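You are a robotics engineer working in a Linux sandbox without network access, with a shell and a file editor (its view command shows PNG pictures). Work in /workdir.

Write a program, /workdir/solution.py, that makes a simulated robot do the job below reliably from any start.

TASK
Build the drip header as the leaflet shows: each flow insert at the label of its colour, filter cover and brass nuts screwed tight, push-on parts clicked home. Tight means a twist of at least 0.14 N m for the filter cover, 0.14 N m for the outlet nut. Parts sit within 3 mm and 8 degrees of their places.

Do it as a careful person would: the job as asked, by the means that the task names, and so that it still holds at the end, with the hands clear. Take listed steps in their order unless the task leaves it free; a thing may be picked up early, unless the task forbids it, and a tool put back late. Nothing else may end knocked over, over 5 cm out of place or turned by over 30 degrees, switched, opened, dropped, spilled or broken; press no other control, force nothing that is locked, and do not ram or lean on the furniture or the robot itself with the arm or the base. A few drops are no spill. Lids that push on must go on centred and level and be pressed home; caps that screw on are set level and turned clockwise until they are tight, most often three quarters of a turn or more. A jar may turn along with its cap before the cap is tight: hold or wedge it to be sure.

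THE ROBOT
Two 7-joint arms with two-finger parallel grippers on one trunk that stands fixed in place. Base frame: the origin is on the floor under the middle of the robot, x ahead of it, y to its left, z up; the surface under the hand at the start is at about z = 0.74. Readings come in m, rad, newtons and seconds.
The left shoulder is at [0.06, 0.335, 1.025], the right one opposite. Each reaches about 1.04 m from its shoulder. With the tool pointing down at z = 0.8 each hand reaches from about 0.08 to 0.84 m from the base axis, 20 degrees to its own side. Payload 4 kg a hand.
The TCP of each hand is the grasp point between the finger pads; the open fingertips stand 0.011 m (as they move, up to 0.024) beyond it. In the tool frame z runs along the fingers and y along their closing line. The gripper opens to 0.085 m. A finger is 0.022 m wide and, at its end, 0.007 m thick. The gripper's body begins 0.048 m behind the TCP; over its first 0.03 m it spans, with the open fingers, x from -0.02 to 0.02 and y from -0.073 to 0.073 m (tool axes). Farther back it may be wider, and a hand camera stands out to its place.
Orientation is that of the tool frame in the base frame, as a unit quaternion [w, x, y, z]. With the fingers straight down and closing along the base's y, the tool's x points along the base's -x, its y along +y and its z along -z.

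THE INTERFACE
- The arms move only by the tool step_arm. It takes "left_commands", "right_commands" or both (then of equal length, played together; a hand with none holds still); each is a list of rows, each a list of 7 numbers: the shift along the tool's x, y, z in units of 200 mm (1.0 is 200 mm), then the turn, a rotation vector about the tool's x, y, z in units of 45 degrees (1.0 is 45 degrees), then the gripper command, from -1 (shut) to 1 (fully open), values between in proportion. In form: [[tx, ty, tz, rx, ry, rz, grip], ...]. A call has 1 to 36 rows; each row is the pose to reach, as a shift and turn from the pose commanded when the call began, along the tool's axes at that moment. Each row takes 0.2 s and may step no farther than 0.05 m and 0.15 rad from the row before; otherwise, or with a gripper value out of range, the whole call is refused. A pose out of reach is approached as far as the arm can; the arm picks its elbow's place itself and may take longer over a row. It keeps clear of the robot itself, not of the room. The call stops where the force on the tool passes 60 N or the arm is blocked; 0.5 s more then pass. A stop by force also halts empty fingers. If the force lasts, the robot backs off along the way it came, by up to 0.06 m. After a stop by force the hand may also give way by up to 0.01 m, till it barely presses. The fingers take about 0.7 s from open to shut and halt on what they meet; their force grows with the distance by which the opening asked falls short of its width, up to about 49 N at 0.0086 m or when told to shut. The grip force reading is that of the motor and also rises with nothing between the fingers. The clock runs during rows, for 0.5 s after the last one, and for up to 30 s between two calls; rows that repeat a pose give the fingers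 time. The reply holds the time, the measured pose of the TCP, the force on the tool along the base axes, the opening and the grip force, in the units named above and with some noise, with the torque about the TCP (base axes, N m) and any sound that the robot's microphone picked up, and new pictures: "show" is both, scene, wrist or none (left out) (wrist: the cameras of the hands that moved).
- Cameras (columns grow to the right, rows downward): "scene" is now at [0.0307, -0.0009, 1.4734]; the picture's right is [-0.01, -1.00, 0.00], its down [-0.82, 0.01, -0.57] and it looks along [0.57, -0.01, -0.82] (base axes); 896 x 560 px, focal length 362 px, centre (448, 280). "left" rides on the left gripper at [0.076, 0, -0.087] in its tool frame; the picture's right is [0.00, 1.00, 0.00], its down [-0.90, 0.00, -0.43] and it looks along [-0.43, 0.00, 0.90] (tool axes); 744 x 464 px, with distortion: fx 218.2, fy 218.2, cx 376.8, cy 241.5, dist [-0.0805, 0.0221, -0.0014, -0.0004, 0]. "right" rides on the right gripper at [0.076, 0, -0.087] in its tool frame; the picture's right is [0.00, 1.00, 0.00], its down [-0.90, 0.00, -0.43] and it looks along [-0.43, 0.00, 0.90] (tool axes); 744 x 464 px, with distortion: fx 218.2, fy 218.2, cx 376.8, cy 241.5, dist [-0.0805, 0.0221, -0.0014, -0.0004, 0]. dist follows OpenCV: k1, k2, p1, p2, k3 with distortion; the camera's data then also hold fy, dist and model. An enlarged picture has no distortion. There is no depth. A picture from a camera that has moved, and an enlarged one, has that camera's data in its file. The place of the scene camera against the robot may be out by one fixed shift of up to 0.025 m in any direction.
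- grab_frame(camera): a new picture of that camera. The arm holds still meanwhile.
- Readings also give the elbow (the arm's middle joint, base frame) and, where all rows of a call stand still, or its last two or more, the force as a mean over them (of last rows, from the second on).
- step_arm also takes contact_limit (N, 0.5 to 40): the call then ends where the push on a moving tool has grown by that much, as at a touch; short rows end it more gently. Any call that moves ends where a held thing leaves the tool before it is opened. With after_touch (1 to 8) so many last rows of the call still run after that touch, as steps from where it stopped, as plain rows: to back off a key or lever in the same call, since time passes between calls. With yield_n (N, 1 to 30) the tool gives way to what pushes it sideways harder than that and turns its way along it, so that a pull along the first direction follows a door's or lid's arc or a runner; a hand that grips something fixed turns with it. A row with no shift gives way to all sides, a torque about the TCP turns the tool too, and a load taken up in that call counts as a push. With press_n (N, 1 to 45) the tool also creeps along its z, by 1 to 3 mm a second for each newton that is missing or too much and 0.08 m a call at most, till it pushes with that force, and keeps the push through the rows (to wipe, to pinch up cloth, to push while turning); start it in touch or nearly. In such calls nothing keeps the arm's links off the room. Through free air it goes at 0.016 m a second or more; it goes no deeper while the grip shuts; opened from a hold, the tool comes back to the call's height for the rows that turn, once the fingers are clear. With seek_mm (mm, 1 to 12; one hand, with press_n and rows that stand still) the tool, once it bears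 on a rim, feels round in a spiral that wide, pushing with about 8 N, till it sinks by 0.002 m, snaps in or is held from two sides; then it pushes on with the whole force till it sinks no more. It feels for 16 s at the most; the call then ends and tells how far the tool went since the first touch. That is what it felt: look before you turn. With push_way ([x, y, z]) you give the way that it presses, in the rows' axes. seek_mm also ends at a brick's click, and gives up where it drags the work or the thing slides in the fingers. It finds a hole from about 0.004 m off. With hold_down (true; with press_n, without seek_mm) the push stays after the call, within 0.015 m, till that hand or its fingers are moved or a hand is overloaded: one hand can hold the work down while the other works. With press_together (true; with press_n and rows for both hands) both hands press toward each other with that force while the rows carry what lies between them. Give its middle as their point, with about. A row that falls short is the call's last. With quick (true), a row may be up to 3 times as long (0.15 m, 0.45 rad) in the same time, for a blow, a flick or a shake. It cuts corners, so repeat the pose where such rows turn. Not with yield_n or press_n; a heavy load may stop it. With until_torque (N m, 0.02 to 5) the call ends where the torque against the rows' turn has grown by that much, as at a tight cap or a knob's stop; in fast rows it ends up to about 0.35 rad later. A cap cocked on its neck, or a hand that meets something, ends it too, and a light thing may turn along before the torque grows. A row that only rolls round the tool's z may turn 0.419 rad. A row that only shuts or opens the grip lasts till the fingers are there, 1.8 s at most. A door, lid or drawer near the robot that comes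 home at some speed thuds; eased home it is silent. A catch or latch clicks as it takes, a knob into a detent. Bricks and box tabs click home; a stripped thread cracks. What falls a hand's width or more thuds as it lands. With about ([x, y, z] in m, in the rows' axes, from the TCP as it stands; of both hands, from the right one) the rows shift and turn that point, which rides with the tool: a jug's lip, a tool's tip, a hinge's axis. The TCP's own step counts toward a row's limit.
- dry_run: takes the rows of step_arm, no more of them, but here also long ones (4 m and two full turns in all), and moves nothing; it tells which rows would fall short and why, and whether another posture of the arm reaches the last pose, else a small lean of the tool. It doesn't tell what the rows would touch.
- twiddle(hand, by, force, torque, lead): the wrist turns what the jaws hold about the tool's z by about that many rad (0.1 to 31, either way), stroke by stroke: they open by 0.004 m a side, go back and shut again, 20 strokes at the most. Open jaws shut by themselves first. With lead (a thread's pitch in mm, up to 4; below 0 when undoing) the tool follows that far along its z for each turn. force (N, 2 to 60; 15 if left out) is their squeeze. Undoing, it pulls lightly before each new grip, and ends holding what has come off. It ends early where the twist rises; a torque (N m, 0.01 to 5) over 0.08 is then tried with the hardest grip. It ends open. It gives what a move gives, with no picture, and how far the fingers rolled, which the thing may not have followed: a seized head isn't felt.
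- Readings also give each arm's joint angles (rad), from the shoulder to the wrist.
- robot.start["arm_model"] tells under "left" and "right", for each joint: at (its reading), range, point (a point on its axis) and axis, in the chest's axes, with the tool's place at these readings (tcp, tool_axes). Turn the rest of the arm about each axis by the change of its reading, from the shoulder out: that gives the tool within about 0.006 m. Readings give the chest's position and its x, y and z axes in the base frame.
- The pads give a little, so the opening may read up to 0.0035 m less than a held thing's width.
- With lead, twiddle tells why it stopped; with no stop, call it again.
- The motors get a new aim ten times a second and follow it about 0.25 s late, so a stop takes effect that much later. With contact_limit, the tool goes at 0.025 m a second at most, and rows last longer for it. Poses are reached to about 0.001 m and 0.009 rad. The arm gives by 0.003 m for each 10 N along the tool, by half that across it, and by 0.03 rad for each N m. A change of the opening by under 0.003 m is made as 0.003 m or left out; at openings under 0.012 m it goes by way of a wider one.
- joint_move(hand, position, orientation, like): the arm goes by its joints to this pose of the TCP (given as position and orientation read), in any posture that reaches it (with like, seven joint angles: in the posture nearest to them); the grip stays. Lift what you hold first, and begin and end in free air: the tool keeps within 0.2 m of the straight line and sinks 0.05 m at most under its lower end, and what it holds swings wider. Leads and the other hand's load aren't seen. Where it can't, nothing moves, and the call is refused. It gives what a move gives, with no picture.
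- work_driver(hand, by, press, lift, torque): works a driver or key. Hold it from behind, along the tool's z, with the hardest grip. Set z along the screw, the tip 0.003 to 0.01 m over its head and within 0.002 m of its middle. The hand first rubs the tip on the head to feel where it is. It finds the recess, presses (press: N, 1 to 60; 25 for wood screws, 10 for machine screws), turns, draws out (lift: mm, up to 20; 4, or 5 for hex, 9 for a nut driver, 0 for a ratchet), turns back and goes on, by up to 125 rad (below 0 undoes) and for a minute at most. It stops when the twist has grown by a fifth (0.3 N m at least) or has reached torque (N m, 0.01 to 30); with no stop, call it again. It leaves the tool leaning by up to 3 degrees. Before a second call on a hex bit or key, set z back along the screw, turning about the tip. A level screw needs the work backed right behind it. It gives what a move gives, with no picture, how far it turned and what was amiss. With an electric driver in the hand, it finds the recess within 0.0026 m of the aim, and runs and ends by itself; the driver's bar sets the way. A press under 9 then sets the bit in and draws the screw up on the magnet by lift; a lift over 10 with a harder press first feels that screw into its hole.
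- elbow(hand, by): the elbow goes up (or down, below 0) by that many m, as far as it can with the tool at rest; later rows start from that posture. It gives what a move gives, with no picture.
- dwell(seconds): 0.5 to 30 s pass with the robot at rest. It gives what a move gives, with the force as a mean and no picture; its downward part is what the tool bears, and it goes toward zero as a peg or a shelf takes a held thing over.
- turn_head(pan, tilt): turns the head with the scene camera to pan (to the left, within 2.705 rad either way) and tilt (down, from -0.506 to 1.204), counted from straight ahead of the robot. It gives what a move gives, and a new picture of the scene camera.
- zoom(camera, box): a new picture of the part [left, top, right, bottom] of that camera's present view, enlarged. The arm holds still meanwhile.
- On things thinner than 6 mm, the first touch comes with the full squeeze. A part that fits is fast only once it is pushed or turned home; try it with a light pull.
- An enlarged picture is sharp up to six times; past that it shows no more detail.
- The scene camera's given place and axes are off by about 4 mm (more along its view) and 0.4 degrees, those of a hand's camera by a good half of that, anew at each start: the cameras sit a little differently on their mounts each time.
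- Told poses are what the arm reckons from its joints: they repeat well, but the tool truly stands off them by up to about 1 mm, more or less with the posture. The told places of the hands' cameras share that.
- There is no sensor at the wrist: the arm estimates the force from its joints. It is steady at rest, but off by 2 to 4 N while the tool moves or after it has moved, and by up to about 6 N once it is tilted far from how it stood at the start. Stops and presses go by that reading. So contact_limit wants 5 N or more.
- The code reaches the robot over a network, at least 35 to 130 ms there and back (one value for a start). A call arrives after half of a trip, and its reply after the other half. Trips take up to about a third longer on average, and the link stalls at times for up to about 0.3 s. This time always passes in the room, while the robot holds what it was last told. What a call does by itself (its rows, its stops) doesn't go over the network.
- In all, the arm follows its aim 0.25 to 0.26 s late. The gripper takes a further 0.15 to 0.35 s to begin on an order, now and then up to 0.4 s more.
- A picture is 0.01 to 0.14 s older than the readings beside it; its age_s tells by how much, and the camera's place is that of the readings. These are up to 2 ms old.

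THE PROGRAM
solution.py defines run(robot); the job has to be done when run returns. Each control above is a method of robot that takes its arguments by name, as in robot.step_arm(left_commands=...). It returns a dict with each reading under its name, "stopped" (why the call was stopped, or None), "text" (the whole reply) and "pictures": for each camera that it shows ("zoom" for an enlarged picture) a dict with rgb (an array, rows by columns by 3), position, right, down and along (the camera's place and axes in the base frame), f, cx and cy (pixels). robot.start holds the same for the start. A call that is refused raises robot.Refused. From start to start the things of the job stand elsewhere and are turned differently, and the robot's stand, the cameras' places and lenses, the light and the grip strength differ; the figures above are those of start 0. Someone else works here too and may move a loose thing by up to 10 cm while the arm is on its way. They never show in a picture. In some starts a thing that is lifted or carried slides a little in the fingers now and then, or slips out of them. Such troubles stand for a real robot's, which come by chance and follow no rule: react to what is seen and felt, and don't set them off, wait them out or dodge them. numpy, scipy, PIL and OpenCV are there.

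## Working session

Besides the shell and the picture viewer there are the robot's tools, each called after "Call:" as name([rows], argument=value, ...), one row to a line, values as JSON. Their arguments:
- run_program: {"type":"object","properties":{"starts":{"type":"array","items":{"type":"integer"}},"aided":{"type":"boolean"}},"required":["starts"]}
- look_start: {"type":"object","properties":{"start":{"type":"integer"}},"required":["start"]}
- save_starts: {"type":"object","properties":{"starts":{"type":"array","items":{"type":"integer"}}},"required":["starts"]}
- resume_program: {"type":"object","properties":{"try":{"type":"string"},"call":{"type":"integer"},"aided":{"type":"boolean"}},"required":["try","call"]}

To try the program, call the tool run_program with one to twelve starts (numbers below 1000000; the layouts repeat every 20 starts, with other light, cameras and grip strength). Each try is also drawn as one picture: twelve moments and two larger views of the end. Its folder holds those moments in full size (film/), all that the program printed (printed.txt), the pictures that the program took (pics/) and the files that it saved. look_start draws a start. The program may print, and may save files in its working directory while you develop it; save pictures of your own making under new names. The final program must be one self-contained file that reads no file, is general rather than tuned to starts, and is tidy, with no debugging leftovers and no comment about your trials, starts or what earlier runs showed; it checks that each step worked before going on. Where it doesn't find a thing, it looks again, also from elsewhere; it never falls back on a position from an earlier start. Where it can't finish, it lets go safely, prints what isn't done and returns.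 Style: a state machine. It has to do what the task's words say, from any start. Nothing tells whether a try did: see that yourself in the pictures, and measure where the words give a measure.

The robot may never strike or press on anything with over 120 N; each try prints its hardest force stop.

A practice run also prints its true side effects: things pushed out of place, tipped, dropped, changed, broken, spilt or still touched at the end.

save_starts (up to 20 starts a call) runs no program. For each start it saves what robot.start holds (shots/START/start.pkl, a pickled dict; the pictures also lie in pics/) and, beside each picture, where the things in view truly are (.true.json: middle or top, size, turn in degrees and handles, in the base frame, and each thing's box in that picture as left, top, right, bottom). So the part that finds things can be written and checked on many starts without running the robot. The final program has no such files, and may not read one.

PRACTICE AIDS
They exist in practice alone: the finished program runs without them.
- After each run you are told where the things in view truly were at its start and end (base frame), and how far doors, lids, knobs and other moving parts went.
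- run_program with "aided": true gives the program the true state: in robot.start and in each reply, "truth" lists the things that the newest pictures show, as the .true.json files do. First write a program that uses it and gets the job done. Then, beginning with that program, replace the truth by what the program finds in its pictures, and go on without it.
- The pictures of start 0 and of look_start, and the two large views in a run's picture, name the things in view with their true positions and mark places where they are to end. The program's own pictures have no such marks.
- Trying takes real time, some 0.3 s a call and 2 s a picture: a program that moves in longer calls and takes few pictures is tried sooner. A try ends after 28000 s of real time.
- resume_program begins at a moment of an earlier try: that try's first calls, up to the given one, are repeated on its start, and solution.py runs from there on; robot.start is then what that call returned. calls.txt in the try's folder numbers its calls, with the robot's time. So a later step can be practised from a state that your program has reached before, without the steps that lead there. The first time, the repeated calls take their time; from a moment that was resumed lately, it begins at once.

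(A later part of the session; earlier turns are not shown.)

View /workdir/dev/s.png

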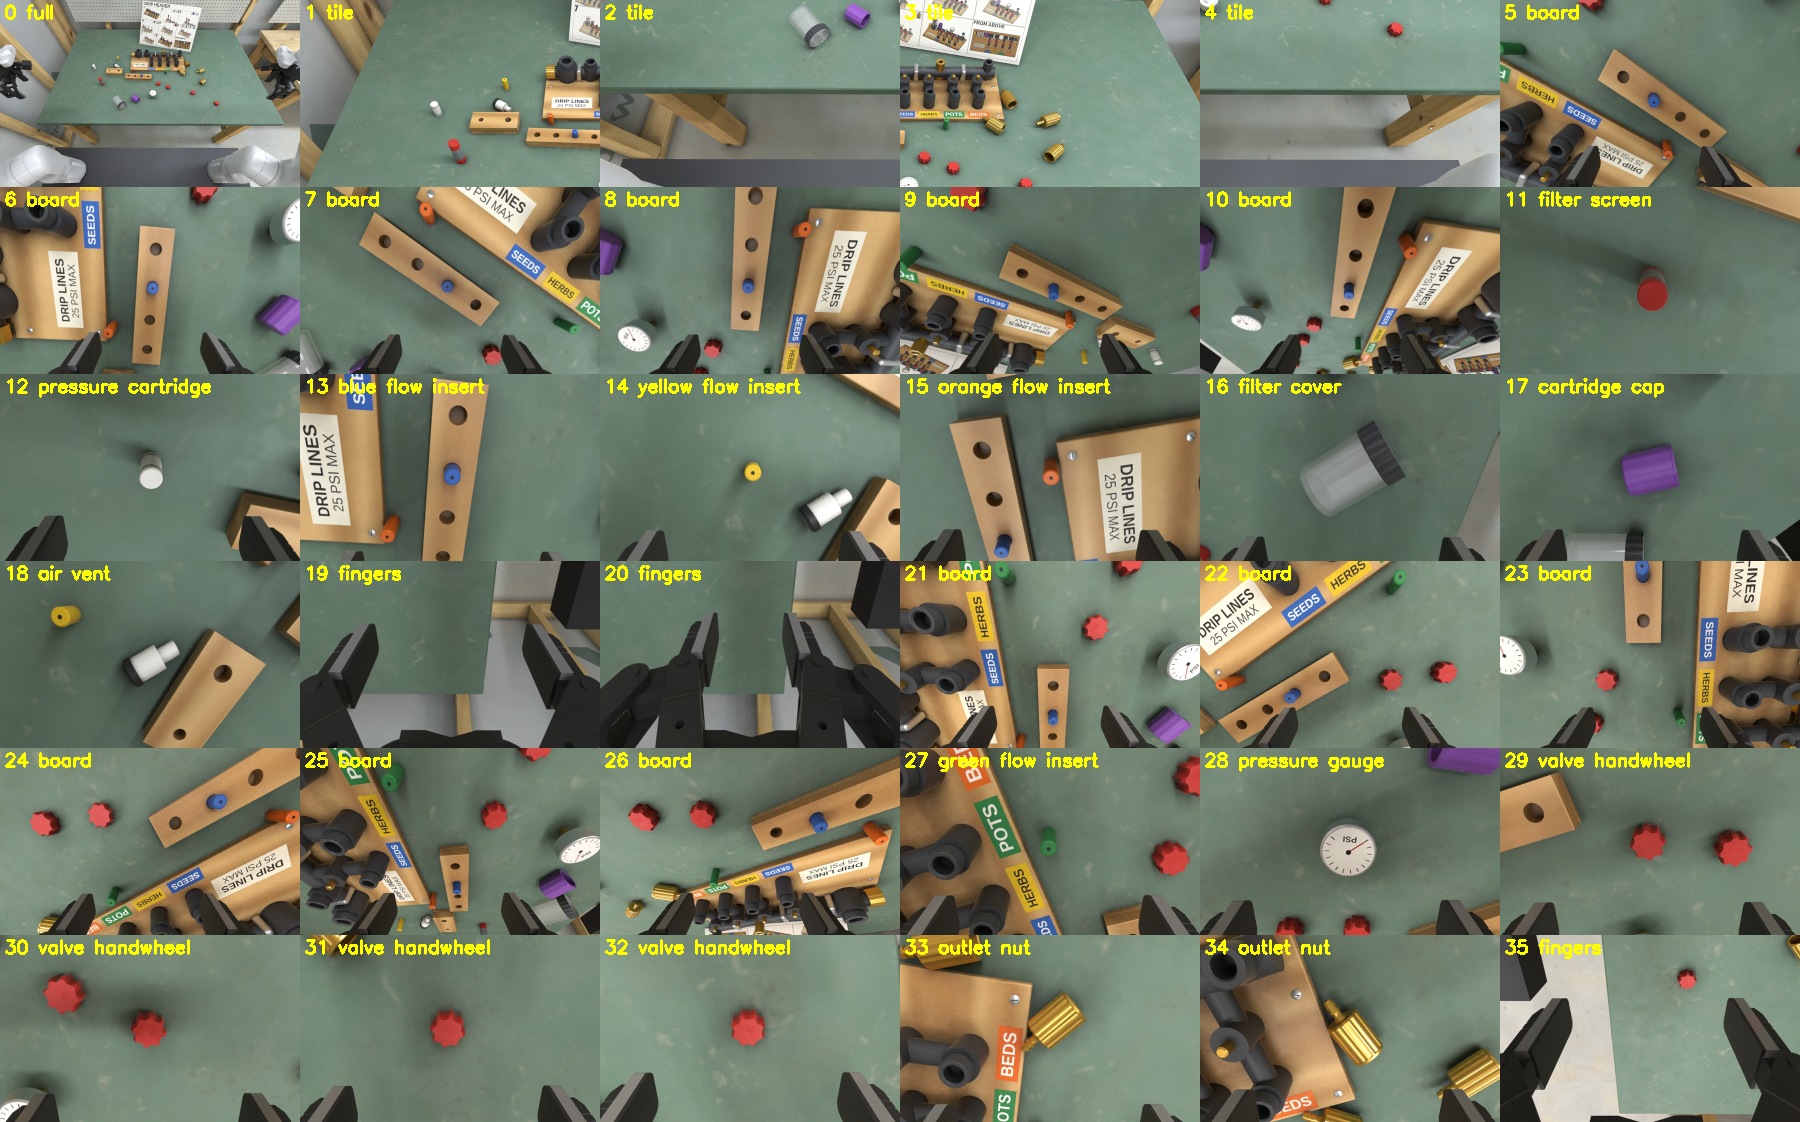

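Call:
run_program(starts=[1,2,4,5,7,8,9,14,16,17,18,19], aided=true)

```text
start 1: the program ran to its end; ended at 170 s after 87 calls; force stops 0; side effects: none; picture: runs/010_start1/film.png
truly, at the start (base frame, m): filter screen middle [0.413, -0.043, 0.773], turned 92.0 degrees; pressure cartridge middle [0.39, 0.034, 0.758], turned 32.0 degrees; blue flow insert middle [0.462, 0.028, 0.756], turned -163.0 degrees; yellow flow insert middle [0.584, 0.252, 0.756], turned -70.0 degrees; green flow insert middle [0.488, -0.023, 0.756], turned 117.0 degrees; orange flow insert middle [0.538, 0.191, 0.762], turned -87.0 degrees; filter cover middle [0.403, 0.145, 0.763], turned -147.0 degrees; cartridge cap middle [0.461, 0.293, 0.757], turned -131.0 degrees; pressure gauge middle [0.588, 0.437, 0.76], turned -171.0 degrees; air vent middle [0.371, 0.264, 0.751], turned 148.0 degrees; valve handwheel middle [0.35, -0.093, 0.748], turned -37.0 degrees; valve handwheel middle [0.557, 0.003, 0.748], turned -34.0 degrees; valve handwheel middle [0.67, -0.323, 0.748], turned -170.0 degrees; valve handwheel middle [0.499, -0.137, 0.748], turned -102.0 degrees; outlet nut middle [0.562, -0.114, 0.754], turned 31.0 degrees; outlet nut middle [0.505, -0.216, 0.754], turned 56.0 degrees
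truly, at the end (base frame, m): filter screen middle [0.413, -0.043, 0.773], turned 92.0 degrees; pressure cartridge middle [0.39, 0.034, 0.758], turned 32.0 degrees; blue flow insert middle [0.462, 0.028, 0.756], turned -163.0 degrees; yellow flow insert middle [0.584, 0.252, 0.756], turned -70.0 degrees; green flow insert middle [0.488, -0.023, 0.756], turned 117.0 degrees; orange flow insert middle [0.538, 0.191, 0.762], turned -87.0 degrees; filter cover middle [0.403, 0.145, 0.763], turned -147.0 degrees; cartridge cap middle [0.461, 0.293, 0.757], turned -131.0 degrees; pressure gauge middle [0.588, 0.437, 0.76], turned -171.0 degrees; air vent middle [0.371, 0.264, 0.751], turned 148.0 degrees; valve handwheel middle [0.35, -0.093, 0.748], turned -37.0 degrees; valve handwheel middle [0.557, 0.003, 0.748], turned -34.0 degrees; valve handwheel middle [0.67, -0.323, 0.748], turned -170.0 degrees; valve handwheel middle [0.499, -0.137, 0.748], turned -102.0 degrees; outlet nut middle [0.562, -0.114, 0.754], turned 31.0 degrees; outlet nut middle [0.505, -0.216, 0.754], turned 56.0 degrees
[-0.656, 0.086, -0.113, 1.857, 0.01, 1.197, 1.758] [0.085, 0.356, 1.4441] 3.4
[-0.754, 0.093, -0.218, 1.854, 0.019, 1.199, 1.749] [0.084, -0.3599, 1.444] 6.4
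37 110.06671690940857

start 2: the program ran to its end; ended at 183 s after 91 calls; force stops 0; side effects: none; picture: runs/010_start2/film.png
truly, at the start (base frame, m): filter screen middle [0.487, 0.328, 0.773], turned 162.0 degrees; pressure cartridge middle [0.586, 0.281, 0.758], turned -62.0 degrees; blue flow insert middle [0.528, 0.128, 0.762], turned -90.0 degrees; yellow flow insert middle [0.485, 0.199, 0.756], turned -93.0 degrees; green flow insert middle [0.564, -0.056, 0.756], turned -74.0 degrees; orange flow insert middle [0.569, 0.183, 0.756], turned 107.0 degrees; filter cover middle [0.421, 0.401, 0.763], turned 45.0 degrees; cartridge cap middle [0.403, 0.181, 0.757], turned -97.0 degrees; pressure gauge middle [0.599, 0.387, 0.755], turned -72.0 degrees; air vent middle [0.454, 0.238, 0.752], turned -75.0 degrees; valve handwheel middle [0.561, -0.142, 0.748], turned 63.0 degrees; valve handwheel middle [0.474, 0.055, 0.748], turned -56.0 degrees; valve handwheel middle [0.422, -0.058, 0.748], turned 0.0 degrees; valve handwheel middle [0.508, -0.313, 0.748], turned 177.0 degrees; outlet nut middle [0.511, -0.014, 0.754], turned 139.0 degrees; outlet nut middle [0.654, -0.248, 0.754], turned 85.0 degrees
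truly, at the end (base frame, m): filter screen middle [0.487, 0.328, 0.773], turned 162.0 degrees; pressure cartridge middle [0.586, 0.281, 0.758], turned -62.0 degrees; blue flow insert middle [0.528, 0.128, 0.762], turned -90.0 degrees; yellow flow insert middle [0.485, 0.199, 0.756], turned -93.0 degrees; green flow insert middle [0.564, -0.056, 0.756], turned -74.0 degrees; orange flow insert middle [0.569, 0.183, 0.756], turned 107.0 degrees; filter cover middle [0.421, 0.401, 0.763], turned 45.0 degrees; cartridge cap middle [0.403, 0.181, 0.757], turned -97.0 degrees; pressure gauge middle [0.599, 0.387, 0.755], turned -72.0 degrees; air vent middle [0.454, 0.238, 0.752], turned -75.0 degrees; valve handwheel middle [0.561, -0.142, 0.748], turned 63.0 degrees; valve handwheel middle [0.474, 0.055, 0.748], turned -56.0 degrees; valve handwheel middle [0.422, -0.058, 0.748], turned 0.0 degrees; valve handwheel middle [0.508, -0.313, 0.748], turned 177.0 degrees; outlet nut middle [0.511, -0.014, 0.754], turned 139.0 degrees; outlet nut middle [0.654, -0.248, 0.754], turned 85.0 degrees
[-0.761, 0.093, -0.23, 1.855, 0.021, 1.197, 1.747] [0.0828, 0.3599, 1.444] 4.5
[-0.724, 0.087, -0.185, 1.859, 0.014, 1.194, 1.754] [0.0831, -0.357, 1.444] 7.5
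37 115.73465299606323

start 4: the program ran to its end; ended at 187 s after 92 calls; force stops 0; side effects: none; picture: runs/010_start4/film.png
truly, at the start (base frame, m): filter screen middle [0.52, -0.067, 0.773], turned 57.0 degrees; pressure cartridge middle [0.579, -0.189, 0.758], turned 3.0 degrees; blue flow insert middle [0.563, -0.102, 0.756], turned 33.0 degrees; yellow flow insert middle [0.508, 0.024, 0.756], turned 130.0 degrees; green flow insert middle [0.597, -0.071, 0.756], turned -123.0 degrees; orange flow insert middle [0.634, 0.158, 0.746], turned 3.0 degrees; filter cover middle [0.447, 0.23, 0.763], turned 126.0 degrees; cartridge cap middle [0.461, -0.171, 0.757], turned 20.0 degrees; pressure gauge middle [0.734, 0.232, 0.76], turned -20.0 degrees; air vent middle [0.523, 0.212, 0.752], turned 121.0 degrees; valve handwheel middle [0.533, -0.22, 0.748], turned 80.0 degrees; valve handwheel middle [0.473, -0.295, 0.748], turned 158.0 degrees; valve handwheel middle [0.605, -0.117, 0.748], turned 24.0 degrees; valve handwheel middle [0.418, -0.375, 0.748], turned -34.0 degrees; outlet nut middle [0.58, -0.249, 0.754], turned -180.0 degrees; outlet nut middle [0.697, -0.296, 0.754], turned -133.0 degrees
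truly, at the end (base frame, m): filter screen middle [0.52, -0.067, 0.773], turned 57.0 degrees; pressure cartridge middle [0.579, -0.189, 0.758], turned 3.0 degrees; blue flow insert middle [0.563, -0.102, 0.756], turned 33.0 degrees; yellow flow insert middle [0.508, 0.024, 0.756], turned 130.0 degrees; green flow insert middle [0.597, -0.071, 0.756], turned -123.0 degrees; orange flow insert middle [0.634, 0.158, 0.746], turned 3.0 degrees; filter cover middle [0.447, 0.23, 0.763], turned 126.0 degrees; cartridge cap middle [0.461, -0.171, 0.757], turned 20.0 degrees; pressure gauge middle [0.734, 0.232, 0.76], turned -20.0 degrees; air vent middle [0.523, 0.212, 0.752], turned 121.0 degrees; valve handwheel middle [0.533, -0.22, 0.748], turned 80.0 degrees; valve handwheel middle [0.473, -0.295, 0.748], turned 158.0 degrees; valve handwheel middle [0.605, -0.117, 0.748], turned 24.0 degrees; valve handwheel middle [0.418, -0.375, 0.748], turned -34.0 degrees; outlet nut middle [0.58, -0.249, 0.754], turned -180.0 degrees; outlet nut middle [0.697, -0.296, 0.754], turned -133.0 degrees
[-0.651, 0.087, -0.105, 1.855, 0.005, 1.201, 1.768] [0.0851, 0.3562, 1.4441] 3.0
[-0.742, 0.093, -0.209, 1.854, 0.021, 1.201, 1.749] [0.0839, -0.3589, 1.4441] 6.4
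37 120.07847189903259

start 5: the program ran to its end; ended at 171 s after 86 calls; force stops 0; side effects: none; picture: runs/010_start5/film.png
truly, at the start (base frame, m): filter screen middle [0.694, 0.366, 0.773], turned 156.0 degrees; pressure cartridge middle [0.507, 0.438, 0.758], turned -58.0 degrees; blue flow insert middle [0.492, 0.17, 0.762], turned -110.0 degrees; yellow flow insert middle [0.642, 0.341, 0.756], turned 42.0 degrees; green flow insert middle [0.526, 0.063, 0.756], turned -158.0 degrees; orange flow insert middle [0.506, 0.212, 0.762], turned -110.0 degrees; filter cover middle [0.405, 0.442, 0.763], turned -84.0 degrees; cartridge cap middle [0.496, -0.005, 0.757], turned 141.0 degrees; pressure gauge middle [0.353, 0.137, 0.76], turned -117.0 degrees; air vent middle [0.581, 0.521, 0.751], turned 131.0 degrees; valve handwheel middle [0.688, -0.168, 0.748], turned -86.0 degrees; valve handwheel middle [0.305, -0.073, 0.748], turned -155.0 degrees; valve handwheel middle [0.312, -0.285, 0.748], turned -167.0 degrees; valve handwheel middle [0.459, -0.241, 0.748], turned 81.0 degrees; outlet nut middle [0.429, 0.015, 0.768], turned -62.0 degrees; outlet nut middle [0.58, -0.204, 0.754], turned -102.0 degrees
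truly, at the end (base frame, m): filter screen middle [0.694, 0.366, 0.773], turned 156.0 degrees; pressure cartridge middle [0.507, 0.438, 0.758], turned -58.0 degrees; blue flow insert middle [0.492, 0.17, 0.762], turned -110.0 degrees; yellow flow insert middle [0.642, 0.341, 0.756], turned 42.0 degrees; green flow insert middle [0.526, 0.063, 0.756], turned -158.0 degrees; orange flow insert middle [0.506, 0.212, 0.762], turned -110.0 degrees; filter cover middle [0.405, 0.442, 0.763], turned -84.0 degrees; cartridge cap middle [0.496, -0.005, 0.757], turned 141.0 degrees; pressure gauge middle [0.353, 0.137, 0.76], turned -117.0 degrees; air vent middle [0.581, 0.521, 0.751], turned 131.0 degrees; valve handwheel middle [0.688, -0.168, 0.748], turned -86.0 degrees; valve handwheel middle [0.305, -0.073, 0.748], turned -155.0 degrees; valve handwheel middle [0.312, -0.285, 0.748], turned -167.0 degrees; valve handwheel middle [0.459, -0.241, 0.748], turned 81.0 degrees; outlet nut middle [0.429, 0.015, 0.768], turned -62.0 degrees; outlet nut middle [0.58, -0.204, 0.754], turned -102.0 degrees
[-0.717, 0.087, -0.183, 1.859, 0.019, 1.194, 1.744] [0.083, 0.358, 1.444] 3.5
[-0.717, 0.087, -0.18, 1.859, 0.017, 1.194, 1.749] [0.0831, -0.3571, 1.444] 6.3
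36 107.98514938354492

start 7: the program ran to its end; ended at 178 s after 92 calls; force stops 0; side effects: none; picture: runs/010_start7/film.png
truly, at the start (base frame, m): filter screen middle [0.445, 0.284, 0.773], turned 157.0 degrees; pressure cartridge middle [0.47, 0.029, 0.758], turned 108.0 degrees; blue flow insert middle [0.532, -0.056, 0.756], turned -130.0 degrees; yellow flow insert middle [0.528, 0.166, 0.762], turned -90.0 degrees; green flow insert middle [0.53, -0.022, 0.756], turned -168.0 degrees; orange flow insert middle [0.343, 0.039, 0.756], turned -123.0 degrees; filter cover middle [0.352, 0.22, 0.763], turned 134.0 degrees; cartridge cap middle [0.377, -0.028, 0.757], turned 178.0 degrees; pressure gauge middle [0.687, 0.401, 0.76], turned -15.0 degrees; air vent middle [0.763, 0.233, 0.751], turned 116.0 degrees; valve handwheel middle [0.599, -0.5, 0.748], turned -89.0 degrees; valve handwheel middle [0.383, -0.177, 0.748], turned -45.0 degrees; valve handwheel middle [0.595, -0.448, 0.748], turned -89.0 degrees; valve handwheel middle [0.464, -0.213, 0.748], turned 130.0 degrees; outlet nut middle [0.559, -0.114, 0.754], turned 17.0 degrees; outlet nut middle [0.639, -0.264, 0.754], turned -42.0 degrees
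truly, at the end (base frame, m): filter screen middle [0.445, 0.284, 0.773], turned 157.0 degrees; pressure cartridge middle [0.47, 0.029, 0.758], turned 108.0 degrees; blue flow insert middle [0.532, -0.056, 0.756], turned -130.0 degrees; yellow flow insert middle [0.528, 0.166, 0.762], turned -90.0 degrees; green flow insert middle [0.53, -0.022, 0.756], turned -168.0 degrees; orange flow insert middle [0.343, 0.039, 0.756], turned -123.0 degrees; filter cover middle [0.352, 0.22, 0.763], turned 134.0 degrees; cartridge cap middle [0.377, -0.028, 0.757], turned 178.0 degrees; pressure gauge middle [0.687, 0.401, 0.76], turned -15.0 degrees; air vent middle [0.763, 0.233, 0.751], turned 116.0 degrees; valve handwheel middle [0.599, -0.5, 0.748], turned -89.0 degrees; valve handwheel middle [0.383, -0.177, 0.748], turned -45.0 degrees; valve handwheel middle [0.595, -0.448, 0.748], turned -89.0 degrees; valve handwheel middle [0.464, -0.213, 0.748], turned 130.0 degrees; outlet nut middle [0.559, -0.114, 0.754], turned 17.0 degrees; outlet nut middle [0.639, -0.264, 0.754], turned -42.0 degrees
[-0.653, 0.082, -0.112, 1.861, 0.01, 1.194, 1.758] [0.084, 0.355, 1.444] 3.2
[-0.67, 0.086, -0.129, 1.859, 0.014, 1.196, 1.756] [0.084, -0.356, 1.444] 6.3
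37 113.84326171875

start 8: the program ran to its end; ended at 179 s after 92 calls; force stops 0; side effects: none; picture: runs/010_start8/film.png
truly, at the start (base frame, m): filter screen middle [0.491, 0.251, 0.773], turned -103.0 degrees; pressure cartridge middle [0.598, -0.133, 0.758], turned -118.0 degrees; blue flow insert middle [0.618, 0.127, 0.756], turned -175.0 degrees; yellow flow insert middle [0.474, 0.202, 0.756], turned 97.0 degrees; green flow insert middle [0.578, 0.084, 0.762], turned -90.0 degrees; orange flow insert middle [0.658, 0.232, 0.756], turned 14.0 degrees; filter cover middle [0.383, 0.239, 0.763], turned 177.0 degrees; cartridge cap middle [0.385, 0.016, 0.757], turned -156.0 degrees; pressure gauge middle [0.469, 0.135, 0.76], turned -148.0 degrees; air vent middle [0.613, 0.453, 0.751], turned -146.0 degrees; valve handwheel middle [0.532, -0.132, 0.748], turned 15.0 degrees; valve handwheel middle [0.59, -0.412, 0.748], turned 70.0 degrees; valve handwheel middle [0.375, -0.071, 0.748], turned 37.0 degrees; valve handwheel middle [0.482, -0.313, 0.748], turned -141.0 degrees; outlet nut middle [0.54, -0.057, 0.754], turned -106.0 degrees; outlet nut middle [0.641, -0.193, 0.754], turned 162.0 degrees
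truly, at the end (base frame, m): filter screen middle [0.491, 0.251, 0.773], turned -103.0 degrees; pressure cartridge middle [0.598, -0.133, 0.758], turned -118.0 degrees; blue flow insert middle [0.618, 0.127, 0.756], turned -175.0 degrees; yellow flow insert middle [0.474, 0.202, 0.756], turned 97.0 degrees; green flow insert middle [0.578, 0.084, 0.762], turned -90.0 degrees; orange flow insert middle [0.658, 0.232, 0.756], turned 14.0 degrees; filter cover middle [0.383, 0.239, 0.763], turned 177.0 degrees; cartridge cap middle [0.385, 0.016, 0.757], turned -156.0 degrees; pressure gauge middle [0.469, 0.135, 0.76], turned -148.0 degrees; air vent middle [0.613, 0.453, 0.751], turned -146.0 degrees; valve handwheel middle [0.532, -0.132, 0.748], turned 15.0 degrees; valve handwheel middle [0.59, -0.412, 0.748], turned 70.0 degrees; valve handwheel middle [0.375, -0.071, 0.748], turned 37.0 degrees; valve handwheel middle [0.482, -0.313, 0.748], turned -141.0 degrees; outlet nut middle [0.54, -0.057, 0.754], turned -106.0 degrees; outlet nut middle [0.641, -0.193, 0.754], turned 162.0 degrees
[-0.71, 0.086, -0.173, 1.861, 0.014, 1.194, 1.754] [0.083, 0.3569, 1.444] 3.5
[-0.66, 0.087, -0.115, 1.855, 0.007, 1.199, 1.761] [0.0851, -0.3561, 1.4442] 6.3
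37 114.89341354370117

start 9: the program ran to its end; ended at 181 s after 92 calls; force stops 0; side effects: none; picture: runs/010_start9/film.png
truly, at the start (base frame, m): filter screen middle [0.566, -0.132, 0.773], turned 92.0 degrees; pressure cartridge middle [0.605, 0.376, 0.758], turned -133.0 degrees; blue flow insert middle [0.547, 0.092, 0.762], turned -89.0 degrees; yellow flow insert middle [0.469, 0.134, 0.756], turned 134.0 degrees; green flow insert middle [0.548, 0.048, 0.762], turned -89.0 degrees; orange flow insert middle [0.546, 0.136, 0.762], turned -89.0 degrees; filter cover middle [0.463, 0.287, 0.763], turned -21.0 degrees; cartridge cap middle [0.515, -0.016, 0.757], turned 73.0 degrees; pressure gauge middle [0.365, 0.346, 0.76], turned 106.0 degrees; air vent middle [0.369, 0.204, 0.751], turned 137.0 degrees; valve handwheel middle [0.456, 0.068, 0.748], turned 49.0 degrees; valve handwheel middle [0.666, -0.399, 0.748], turned -62.0 degrees; valve handwheel middle [0.374, -0.086, 0.748], turned 105.0 degrees; valve handwheel middle [0.473, -0.312, 0.748], turned 9.0 degrees; outlet nut middle [0.494, -0.136, 0.754], turned -116.0 degrees; outlet nut middle [0.513, -0.217, 0.754], turned 48.0 degrees
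truly, at the end (base frame, m): filter screen middle [0.566, -0.132, 0.773], turned 92.0 degrees; pressure cartridge middle [0.605, 0.376, 0.758], turned -133.0 degrees; blue flow insert middle [0.547, 0.092, 0.762], turned -89.0 degrees; yellow flow insert middle [0.469, 0.134, 0.756], turned 134.0 degrees; green flow insert middle [0.548, 0.048, 0.762], turned -89.0 degrees; orange flow insert middle [0.546, 0.136, 0.762], turned -89.0 degrees; filter cover middle [0.463, 0.287, 0.763], turned -21.0 degrees; cartridge cap middle [0.515, -0.016, 0.757], turned 73.0 degrees; pressure gauge middle [0.365, 0.346, 0.76], turned 106.0 degrees; air vent middle [0.369, 0.204, 0.751], turned 137.0 degrees; valve handwheel middle [0.456, 0.068, 0.748], turned 49.0 degrees; valve handwheel middle [0.666, -0.399, 0.748], turned -62.0 degrees; valve handwheel middle [0.374, -0.086, 0.748], turned 105.0 degrees; valve handwheel middle [0.473, -0.312, 0.748], turned 9.0 degrees; outlet nut middle [0.494, -0.136, 0.754], turned -116.0 degrees; outlet nut middle [0.513, -0.217, 0.754], turned 48.0 degrees
[-0.661, 0.086, -0.124, 1.859, 0.014, 1.197, 1.752] [0.0852, 0.3561, 1.444] 3.0
[-0.749, 0.091, -0.218, 1.855, 0.023, 1.197, 1.744] [0.083, -0.3591, 1.444] 6.0
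37 116.19101643562317

start 14: the program ran to its end; ended at 180 s after 91 calls; force stops 0; side effects: none; picture: runs/010_start14/film.png
truly, at the start (base frame, m): filter screen middle [0.376, -0.165, 0.773], turned -154.0 degrees; pressure cartridge middle [0.461, -0.094, 0.758], turned 143.0 degrees; blue flow insert middle [0.496, 0.05, 0.756], turned -99.0 degrees; yellow flow insert middle [0.659, 0.219, 0.756], turned -146.0 degrees; green flow insert middle [0.521, -0.055, 0.756], turned -164.0 degrees; orange flow insert middle [0.62, 0.2, 0.756], turned 29.0 degrees; filter cover middle [0.43, 0.344, 0.763], turned 102.0 degrees; cartridge cap middle [0.351, 0.102, 0.757], turned -94.0 degrees; pressure gauge middle [0.289, 0.196, 0.76], turned -128.0 degrees; air vent middle [0.696, 0.347, 0.752], turned 124.0 degrees; valve handwheel middle [0.444, 0.135, 0.748], turned 19.0 degrees; valve handwheel middle [0.411, -0.248, 0.748], turned 31.0 degrees; valve handwheel middle [0.446, 0.021, 0.748], turned 77.0 degrees; valve handwheel middle [0.465, -0.342, 0.748], turned 38.0 degrees; outlet nut middle [0.539, -0.156, 0.754], turned -145.0 degrees; outlet nut middle [0.546, -0.239, 0.754], turned 57.0 degrees
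truly, at the end (base frame, m): filter screen middle [0.376, -0.165, 0.773], turned -154.0 degrees; pressure cartridge middle [0.461, -0.094, 0.758], turned 143.0 degrees; blue flow insert middle [0.496, 0.05, 0.756], turned -99.0 degrees; yellow flow insert middle [0.659, 0.219, 0.756], turned -146.0 degrees; green flow insert middle [0.521, -0.055, 0.756], turned -164.0 degrees; orange flow insert middle [0.62, 0.2, 0.756], turned 29.0 degrees; filter cover middle [0.43, 0.344, 0.763], turned 102.0 degrees; cartridge cap middle [0.351, 0.102, 0.757], turned -94.0 degrees; pressure gauge middle [0.289, 0.196, 0.76], turned -128.0 degrees; air vent middle [0.696, 0.347, 0.752], turned 124.0 degrees; valve handwheel middle [0.444, 0.135, 0.748], turned 19.0 degrees; valve handwheel middle [0.411, -0.248, 0.748], turned 31.0 degrees; valve handwheel middle [0.446, 0.021, 0.748], turned 77.0 degrees; valve handwheel middle [0.465, -0.342, 0.748], turned 38.0 degrees; outlet nut middle [0.539, -0.156, 0.754], turned -145.0 degrees; outlet nut middle [0.546, -0.239, 0.754], turned 57.0 degrees
[-0.628, 0.086, -0.086, 1.857, 0.007, 1.199, 1.763] [0.0859, 0.355, 1.444] 2.9
[-0.744, 0.089, -0.209, 1.857, 0.017, 1.196, 1.752] [0.083, -0.3581, 1.444] 6.0
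37 116.50411653518677

start 16: the program ran to its end; ended at 184 s after 91 calls; force stops 0; side effects: none; picture: runs/010_start16/film.png
truly, at the start (base frame, m): filter screen middle [0.549, 0.246, 0.773], turned 84.0 degrees; pressure cartridge middle [0.744, 0.249, 0.758], turned -142.0 degrees; blue flow insert middle [0.621, 0.089, 0.756], turned 119.0 degrees; yellow flow insert middle [0.519, 0.102, 0.756], turned -108.0 degrees; green flow insert middle [0.616, 0.026, 0.756], turned 127.0 degrees; orange flow insert middle [0.51, 0.071, 0.756], turned -96.0 degrees; filter cover middle [0.498, 0.344, 0.763], turned 172.0 degrees; cartridge cap middle [0.507, 0.021, 0.757], turned -91.0 degrees; pressure gauge middle [0.707, 0.196, 0.76], turned -103.0 degrees; air vent middle [0.441, 0.186, 0.752], turned -19.0 degrees; valve handwheel middle [0.479, -0.23, 0.748], turned -136.0 degrees; valve handwheel middle [0.545, -0.135, 0.748], turned 110.0 degrees; valve handwheel middle [0.499, -0.04, 0.748], turned -34.0 degrees; valve handwheel middle [0.474, -0.292, 0.748], turned 43.0 degrees; outlet nut middle [0.602, -0.059, 0.754], turned 161.0 degrees; outlet nut middle [0.628, -0.232, 0.755], turned -178.0 degrees
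truly, at the end (base frame, m): filter screen middle [0.549, 0.246, 0.773], turned 84.0 degrees; pressure cartridge middle [0.744, 0.249, 0.758], turned -142.0 degrees; blue flow insert middle [0.621, 0.089, 0.756], turned 119.0 degrees; yellow flow insert middle [0.519, 0.102, 0.756], turned -108.0 degrees; green flow insert middle [0.616, 0.026, 0.756], turned 127.0 degrees; orange flow insert middle [0.51, 0.071, 0.756], turned -96.0 degrees; filter cover middle [0.498, 0.344, 0.763], turned 172.0 degrees; cartridge cap middle [0.507, 0.021, 0.757], turned -91.0 degrees; pressure gauge middle [0.707, 0.196, 0.76], turned -103.0 degrees; air vent middle [0.441, 0.186, 0.752], turned -19.0 degrees; valve handwheel middle [0.479, -0.23, 0.748], turned -136.0 degrees; valve handwheel middle [0.545, -0.135, 0.748], turned 110.0 degrees; valve handwheel middle [0.499, -0.04, 0.748], turned -34.0 degrees; valve handwheel middle [0.474, -0.292, 0.748], turned 43.0 degrees; outlet nut middle [0.602, -0.059, 0.754], turned 161.0 degrees; outlet nut middle [0.628, -0.232, 0.755], turned -178.0 degrees
[-0.62, 0.082, -0.073, 1.864, 0.005, 1.192, 1.763] [0.0839, 0.3538, 1.444] 3.2
[-0.684, 0.087, -0.145, 1.857, 0.012, 1.197, 1.756] [0.084, -0.357, 1.444] 6.2
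37 114.18714475631714

start 17: the program ran to its end; ended at 178 s after 91 calls; force stops 0; side effects: none; picture: runs/010_start17/film.png
truly, at the start (base frame, m): filter screen middle [0.409, 0.093, 0.773], turned 108.0 degrees; pressure cartridge middle [0.413, -0.075, 0.758], turned -165.0 degrees; blue flow insert middle [0.466, 0.064, 0.756], turned -152.0 degrees; yellow flow insert middle [0.474, 0.32, 0.756], turned 42.0 degrees; green flow insert middle [0.43, -0.006, 0.756], turned -30.0 degrees; orange flow insert middle [0.698, 0.235, 0.756], turned -68.0 degrees; filter cover middle [0.33, 0.304, 0.763], turned -125.0 degrees; cartridge cap middle [0.38, 0.222, 0.757], turned 112.0 degrees; pressure gauge middle [0.54, 0.383, 0.76], turned -134.0 degrees; air vent middle [0.71, 0.304, 0.751], turned 142.0 degrees; valve handwheel middle [0.507, 0.207, 0.748], turned 17.0 degrees; valve handwheel middle [0.522, -0.175, 0.748], turned 170.0 degrees; valve handwheel middle [0.761, -0.416, 0.748], turned -32.0 degrees; valve handwheel middle [0.498, -0.068, 0.748], turned 159.0 degrees; outlet nut middle [0.527, -0.001, 0.754], turned -162.0 degrees; outlet nut middle [0.592, -0.087, 0.754], turned -130.0 degrees
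truly, at the end (base frame, m): filter screen middle [0.409, 0.093, 0.773], turned 108.0 degrees; pressure cartridge middle [0.413, -0.075, 0.758], turned -165.0 degrees; blue flow insert middle [0.466, 0.064, 0.756], turned -152.0 degrees; yellow flow insert middle [0.474, 0.32, 0.756], turned 42.0 degrees; green flow insert middle [0.43, -0.006, 0.756], turned -30.0 degrees; orange flow insert middle [0.698, 0.235, 0.756], turned -68.0 degrees; filter cover middle [0.33, 0.304, 0.763], turned -125.0 degrees; cartridge cap middle [0.38, 0.222, 0.757], turned 112.0 degrees; pressure gauge middle [0.54, 0.383, 0.76], turned -134.0 degrees; air vent middle [0.71, 0.304, 0.751], turned 142.0 degrees; valve handwheel middle [0.507, 0.207, 0.748], turned 17.0 degrees; valve handwheel middle [0.522, -0.175, 0.748], turned 170.0 degrees; valve handwheel middle [0.761, -0.416, 0.748], turned -32.0 degrees; valve handwheel middle [0.498, -0.068, 0.748], turned 159.0 degrees; outlet nut middle [0.527, -0.001, 0.754], turned -162.0 degrees; outlet nut middle [0.592, -0.087, 0.754], turned -130.0 degrees
[-0.649, 0.087, -0.11, 1.857, 0.01, 1.197, 1.759] [0.085, 0.3561, 1.4439] 3.6
[-0.723, 0.087, -0.182, 1.859, 0.012, 1.194, 1.758] [0.083, -0.358, 1.4439] 7.4
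37 113.95056366920471

start 18: the program ran to its end; ended at 186 s after 90 calls; force stops 0; side effects: none; picture: runs/010_start18/film.png
truly, at the start (base frame, m): filter screen middle [0.441, 0.013, 0.773], turned 28.0 degrees; pressure cartridge middle [0.437, -0.103, 0.758], turned 128.0 degrees; blue flow insert middle [0.443, 0.18, 0.746], turned -84.0 degrees; yellow flow insert middle [0.619, 0.25, 0.756], turned 117.0 degrees; green flow insert middle [0.497, 0.033, 0.756], turned -138.0 degrees; orange flow insert middle [0.571, 0.185, 0.756], turned -40.0 degrees; filter cover middle [0.312, 0.278, 0.763], turned -162.0 degrees; cartridge cap middle [0.741, 0.314, 0.757], turned 166.0 degrees; pressure gauge middle [0.306, 0.182, 0.76], turned -110.0 degrees; air vent middle [0.412, 0.294, 0.751], turned -161.0 degrees; valve handwheel middle [0.595, -0.355, 0.748], turned -108.0 degrees; valve handwheel middle [0.417, 0.213, 0.748], turned -145.0 degrees; valve handwheel middle [0.555, 0.054, 0.748], turned 100.0 degrees; valve handwheel middle [0.326, -0.135, 0.748], turned 153.0 degrees; outlet nut middle [0.534, -0.037, 0.754], turned -112.0 degrees; outlet nut middle [0.557, -0.144, 0.754], turned -20.0 degrees
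truly, at the end (base frame, m): filter screen middle [0.441, 0.013, 0.773], turned 28.0 degrees; pressure cartridge middle [0.437, -0.103, 0.758], turned 128.0 degrees; blue flow insert middle [0.443, 0.18, 0.746], turned -84.0 degrees; yellow flow insert middle [0.619, 0.25, 0.756], turned 117.0 degrees; green flow insert middle [0.497, 0.033, 0.756], turned -138.0 degrees; orange flow insert middle [0.571, 0.185, 0.756], turned -40.0 degrees; filter cover middle [0.312, 0.278, 0.763], turned -162.0 degrees; cartridge cap middle [0.741, 0.314, 0.757], turned 166.0 degrees; pressure gauge middle [0.306, 0.182, 0.76], turned -110.0 degrees; air vent middle [0.412, 0.294, 0.751], turned -161.0 degrees; valve handwheel middle [0.595, -0.355, 0.748], turned -108.0 degrees; valve handwheel middle [0.417, 0.213, 0.748], turned -145.0 degrees; valve handwheel middle [0.555, 0.054, 0.748], turned 100.0 degrees; valve handwheel middle [0.326, -0.135, 0.748], turned 153.0 degrees; outlet nut middle [0.534, -0.037, 0.754], turned -112.0 degrees; outlet nut middle [0.557, -0.144, 0.754], turned -20.0 degrees
[-0.726, 0.093, -0.188, 1.852, 0.017, 1.203, 1.752] [0.085, 0.3589, 1.444] 3.5
[-0.75, 0.091, -0.22, 1.857, 0.021, 1.197, 1.742] [0.0831, -0.3589, 1.444] 6.7
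37 115.44157767295837

start 19: the program ran to its end; ended at 186 s after 91 calls; force stops 0; side effects: none; picture: runs/010_start19/film.png
truly, at the start (base frame, m): filter screen middle [0.535, 0.004, 0.773], turned 125.0 degrees; pressure cartridge middle [0.443, -0.026, 0.758], turned -60.0 degrees; blue flow insert middle [0.534, 0.108, 0.762], turned -93.0 degrees; yellow flow insert middle [0.431, 0.136, 0.756], turned 89.0 degrees; green flow insert middle [0.531, 0.064, 0.762], turned -93.0 degrees; orange flow insert middle [0.625, 0.288, 0.756], turned 2.0 degrees; filter cover middle [0.366, 0.32, 0.763], turned -112.0 degrees; cartridge cap middle [0.375, 0.021, 0.757], turned 106.0 degrees; pressure gauge middle [0.441, 0.075, 0.76], turned -106.0 degrees; air vent middle [0.5, 0.494, 0.751], turned -156.0 degrees; valve handwheel middle [0.526, -0.266, 0.748], turned -27.0 degrees; valve handwheel middle [0.63, -0.201, 0.748], turned -173.0 degrees; valve handwheel middle [0.351, -0.197, 0.748], turned 88.0 degrees; valve handwheel middle [0.451, -0.28, 0.748], turned 111.0 degrees; outlet nut middle [0.505, -0.078, 0.754], turned -62.0 degrees; outlet nut middle [0.409, -0.126, 0.754], turned 65.0 degrees
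truly, at the end (base frame, m): filter screen middle [0.535, 0.004, 0.773], turned 125.0 degrees; pressure cartridge middle [0.443, -0.026, 0.758], turned -60.0 degrees; blue flow insert middle [0.534, 0.108, 0.762], turned -93.0 degrees; yellow flow insert middle [0.431, 0.136, 0.756], turned 89.0 degrees; green flow insert middle [0.531, 0.064, 0.762], turned -93.0 degrees; orange flow insert middle [0.625, 0.288, 0.756], turned 2.0 degrees; filter cover middle [0.366, 0.32, 0.763], turned -112.0 degrees; cartridge cap middle [0.375, 0.021, 0.757], turned 106.0 degrees; pressure gauge middle [0.441, 0.075, 0.76], turned -106.0 degrees; air vent middle [0.5, 0.494, 0.751], turned -156.0 degrees; valve handwheel middle [0.526, -0.266, 0.748], turned -27.0 degrees; valve handwheel middle [0.63, -0.201, 0.748], turned -173.0 degrees; valve handwheel middle [0.351, -0.197, 0.748], turned 88.0 degrees; valve handwheel middle [0.451, -0.28, 0.748], turned 111.0 degrees; outlet nut middle [0.505, -0.078, 0.754], turned -62.0 degrees; outlet nut middle [0.409, -0.126, 0.754], turned 65.0 degrees
[-0.627, 0.087, -0.08, 1.857, 0.005, 1.199, 1.765] [0.086, 0.3559, 1.444] 3.1
[-0.712, 0.093, -0.178, 1.854, 0.017, 1.201, 1.752] [0.0851, -0.3589, 1.4441] 6.4
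37 115.39432740211487
```

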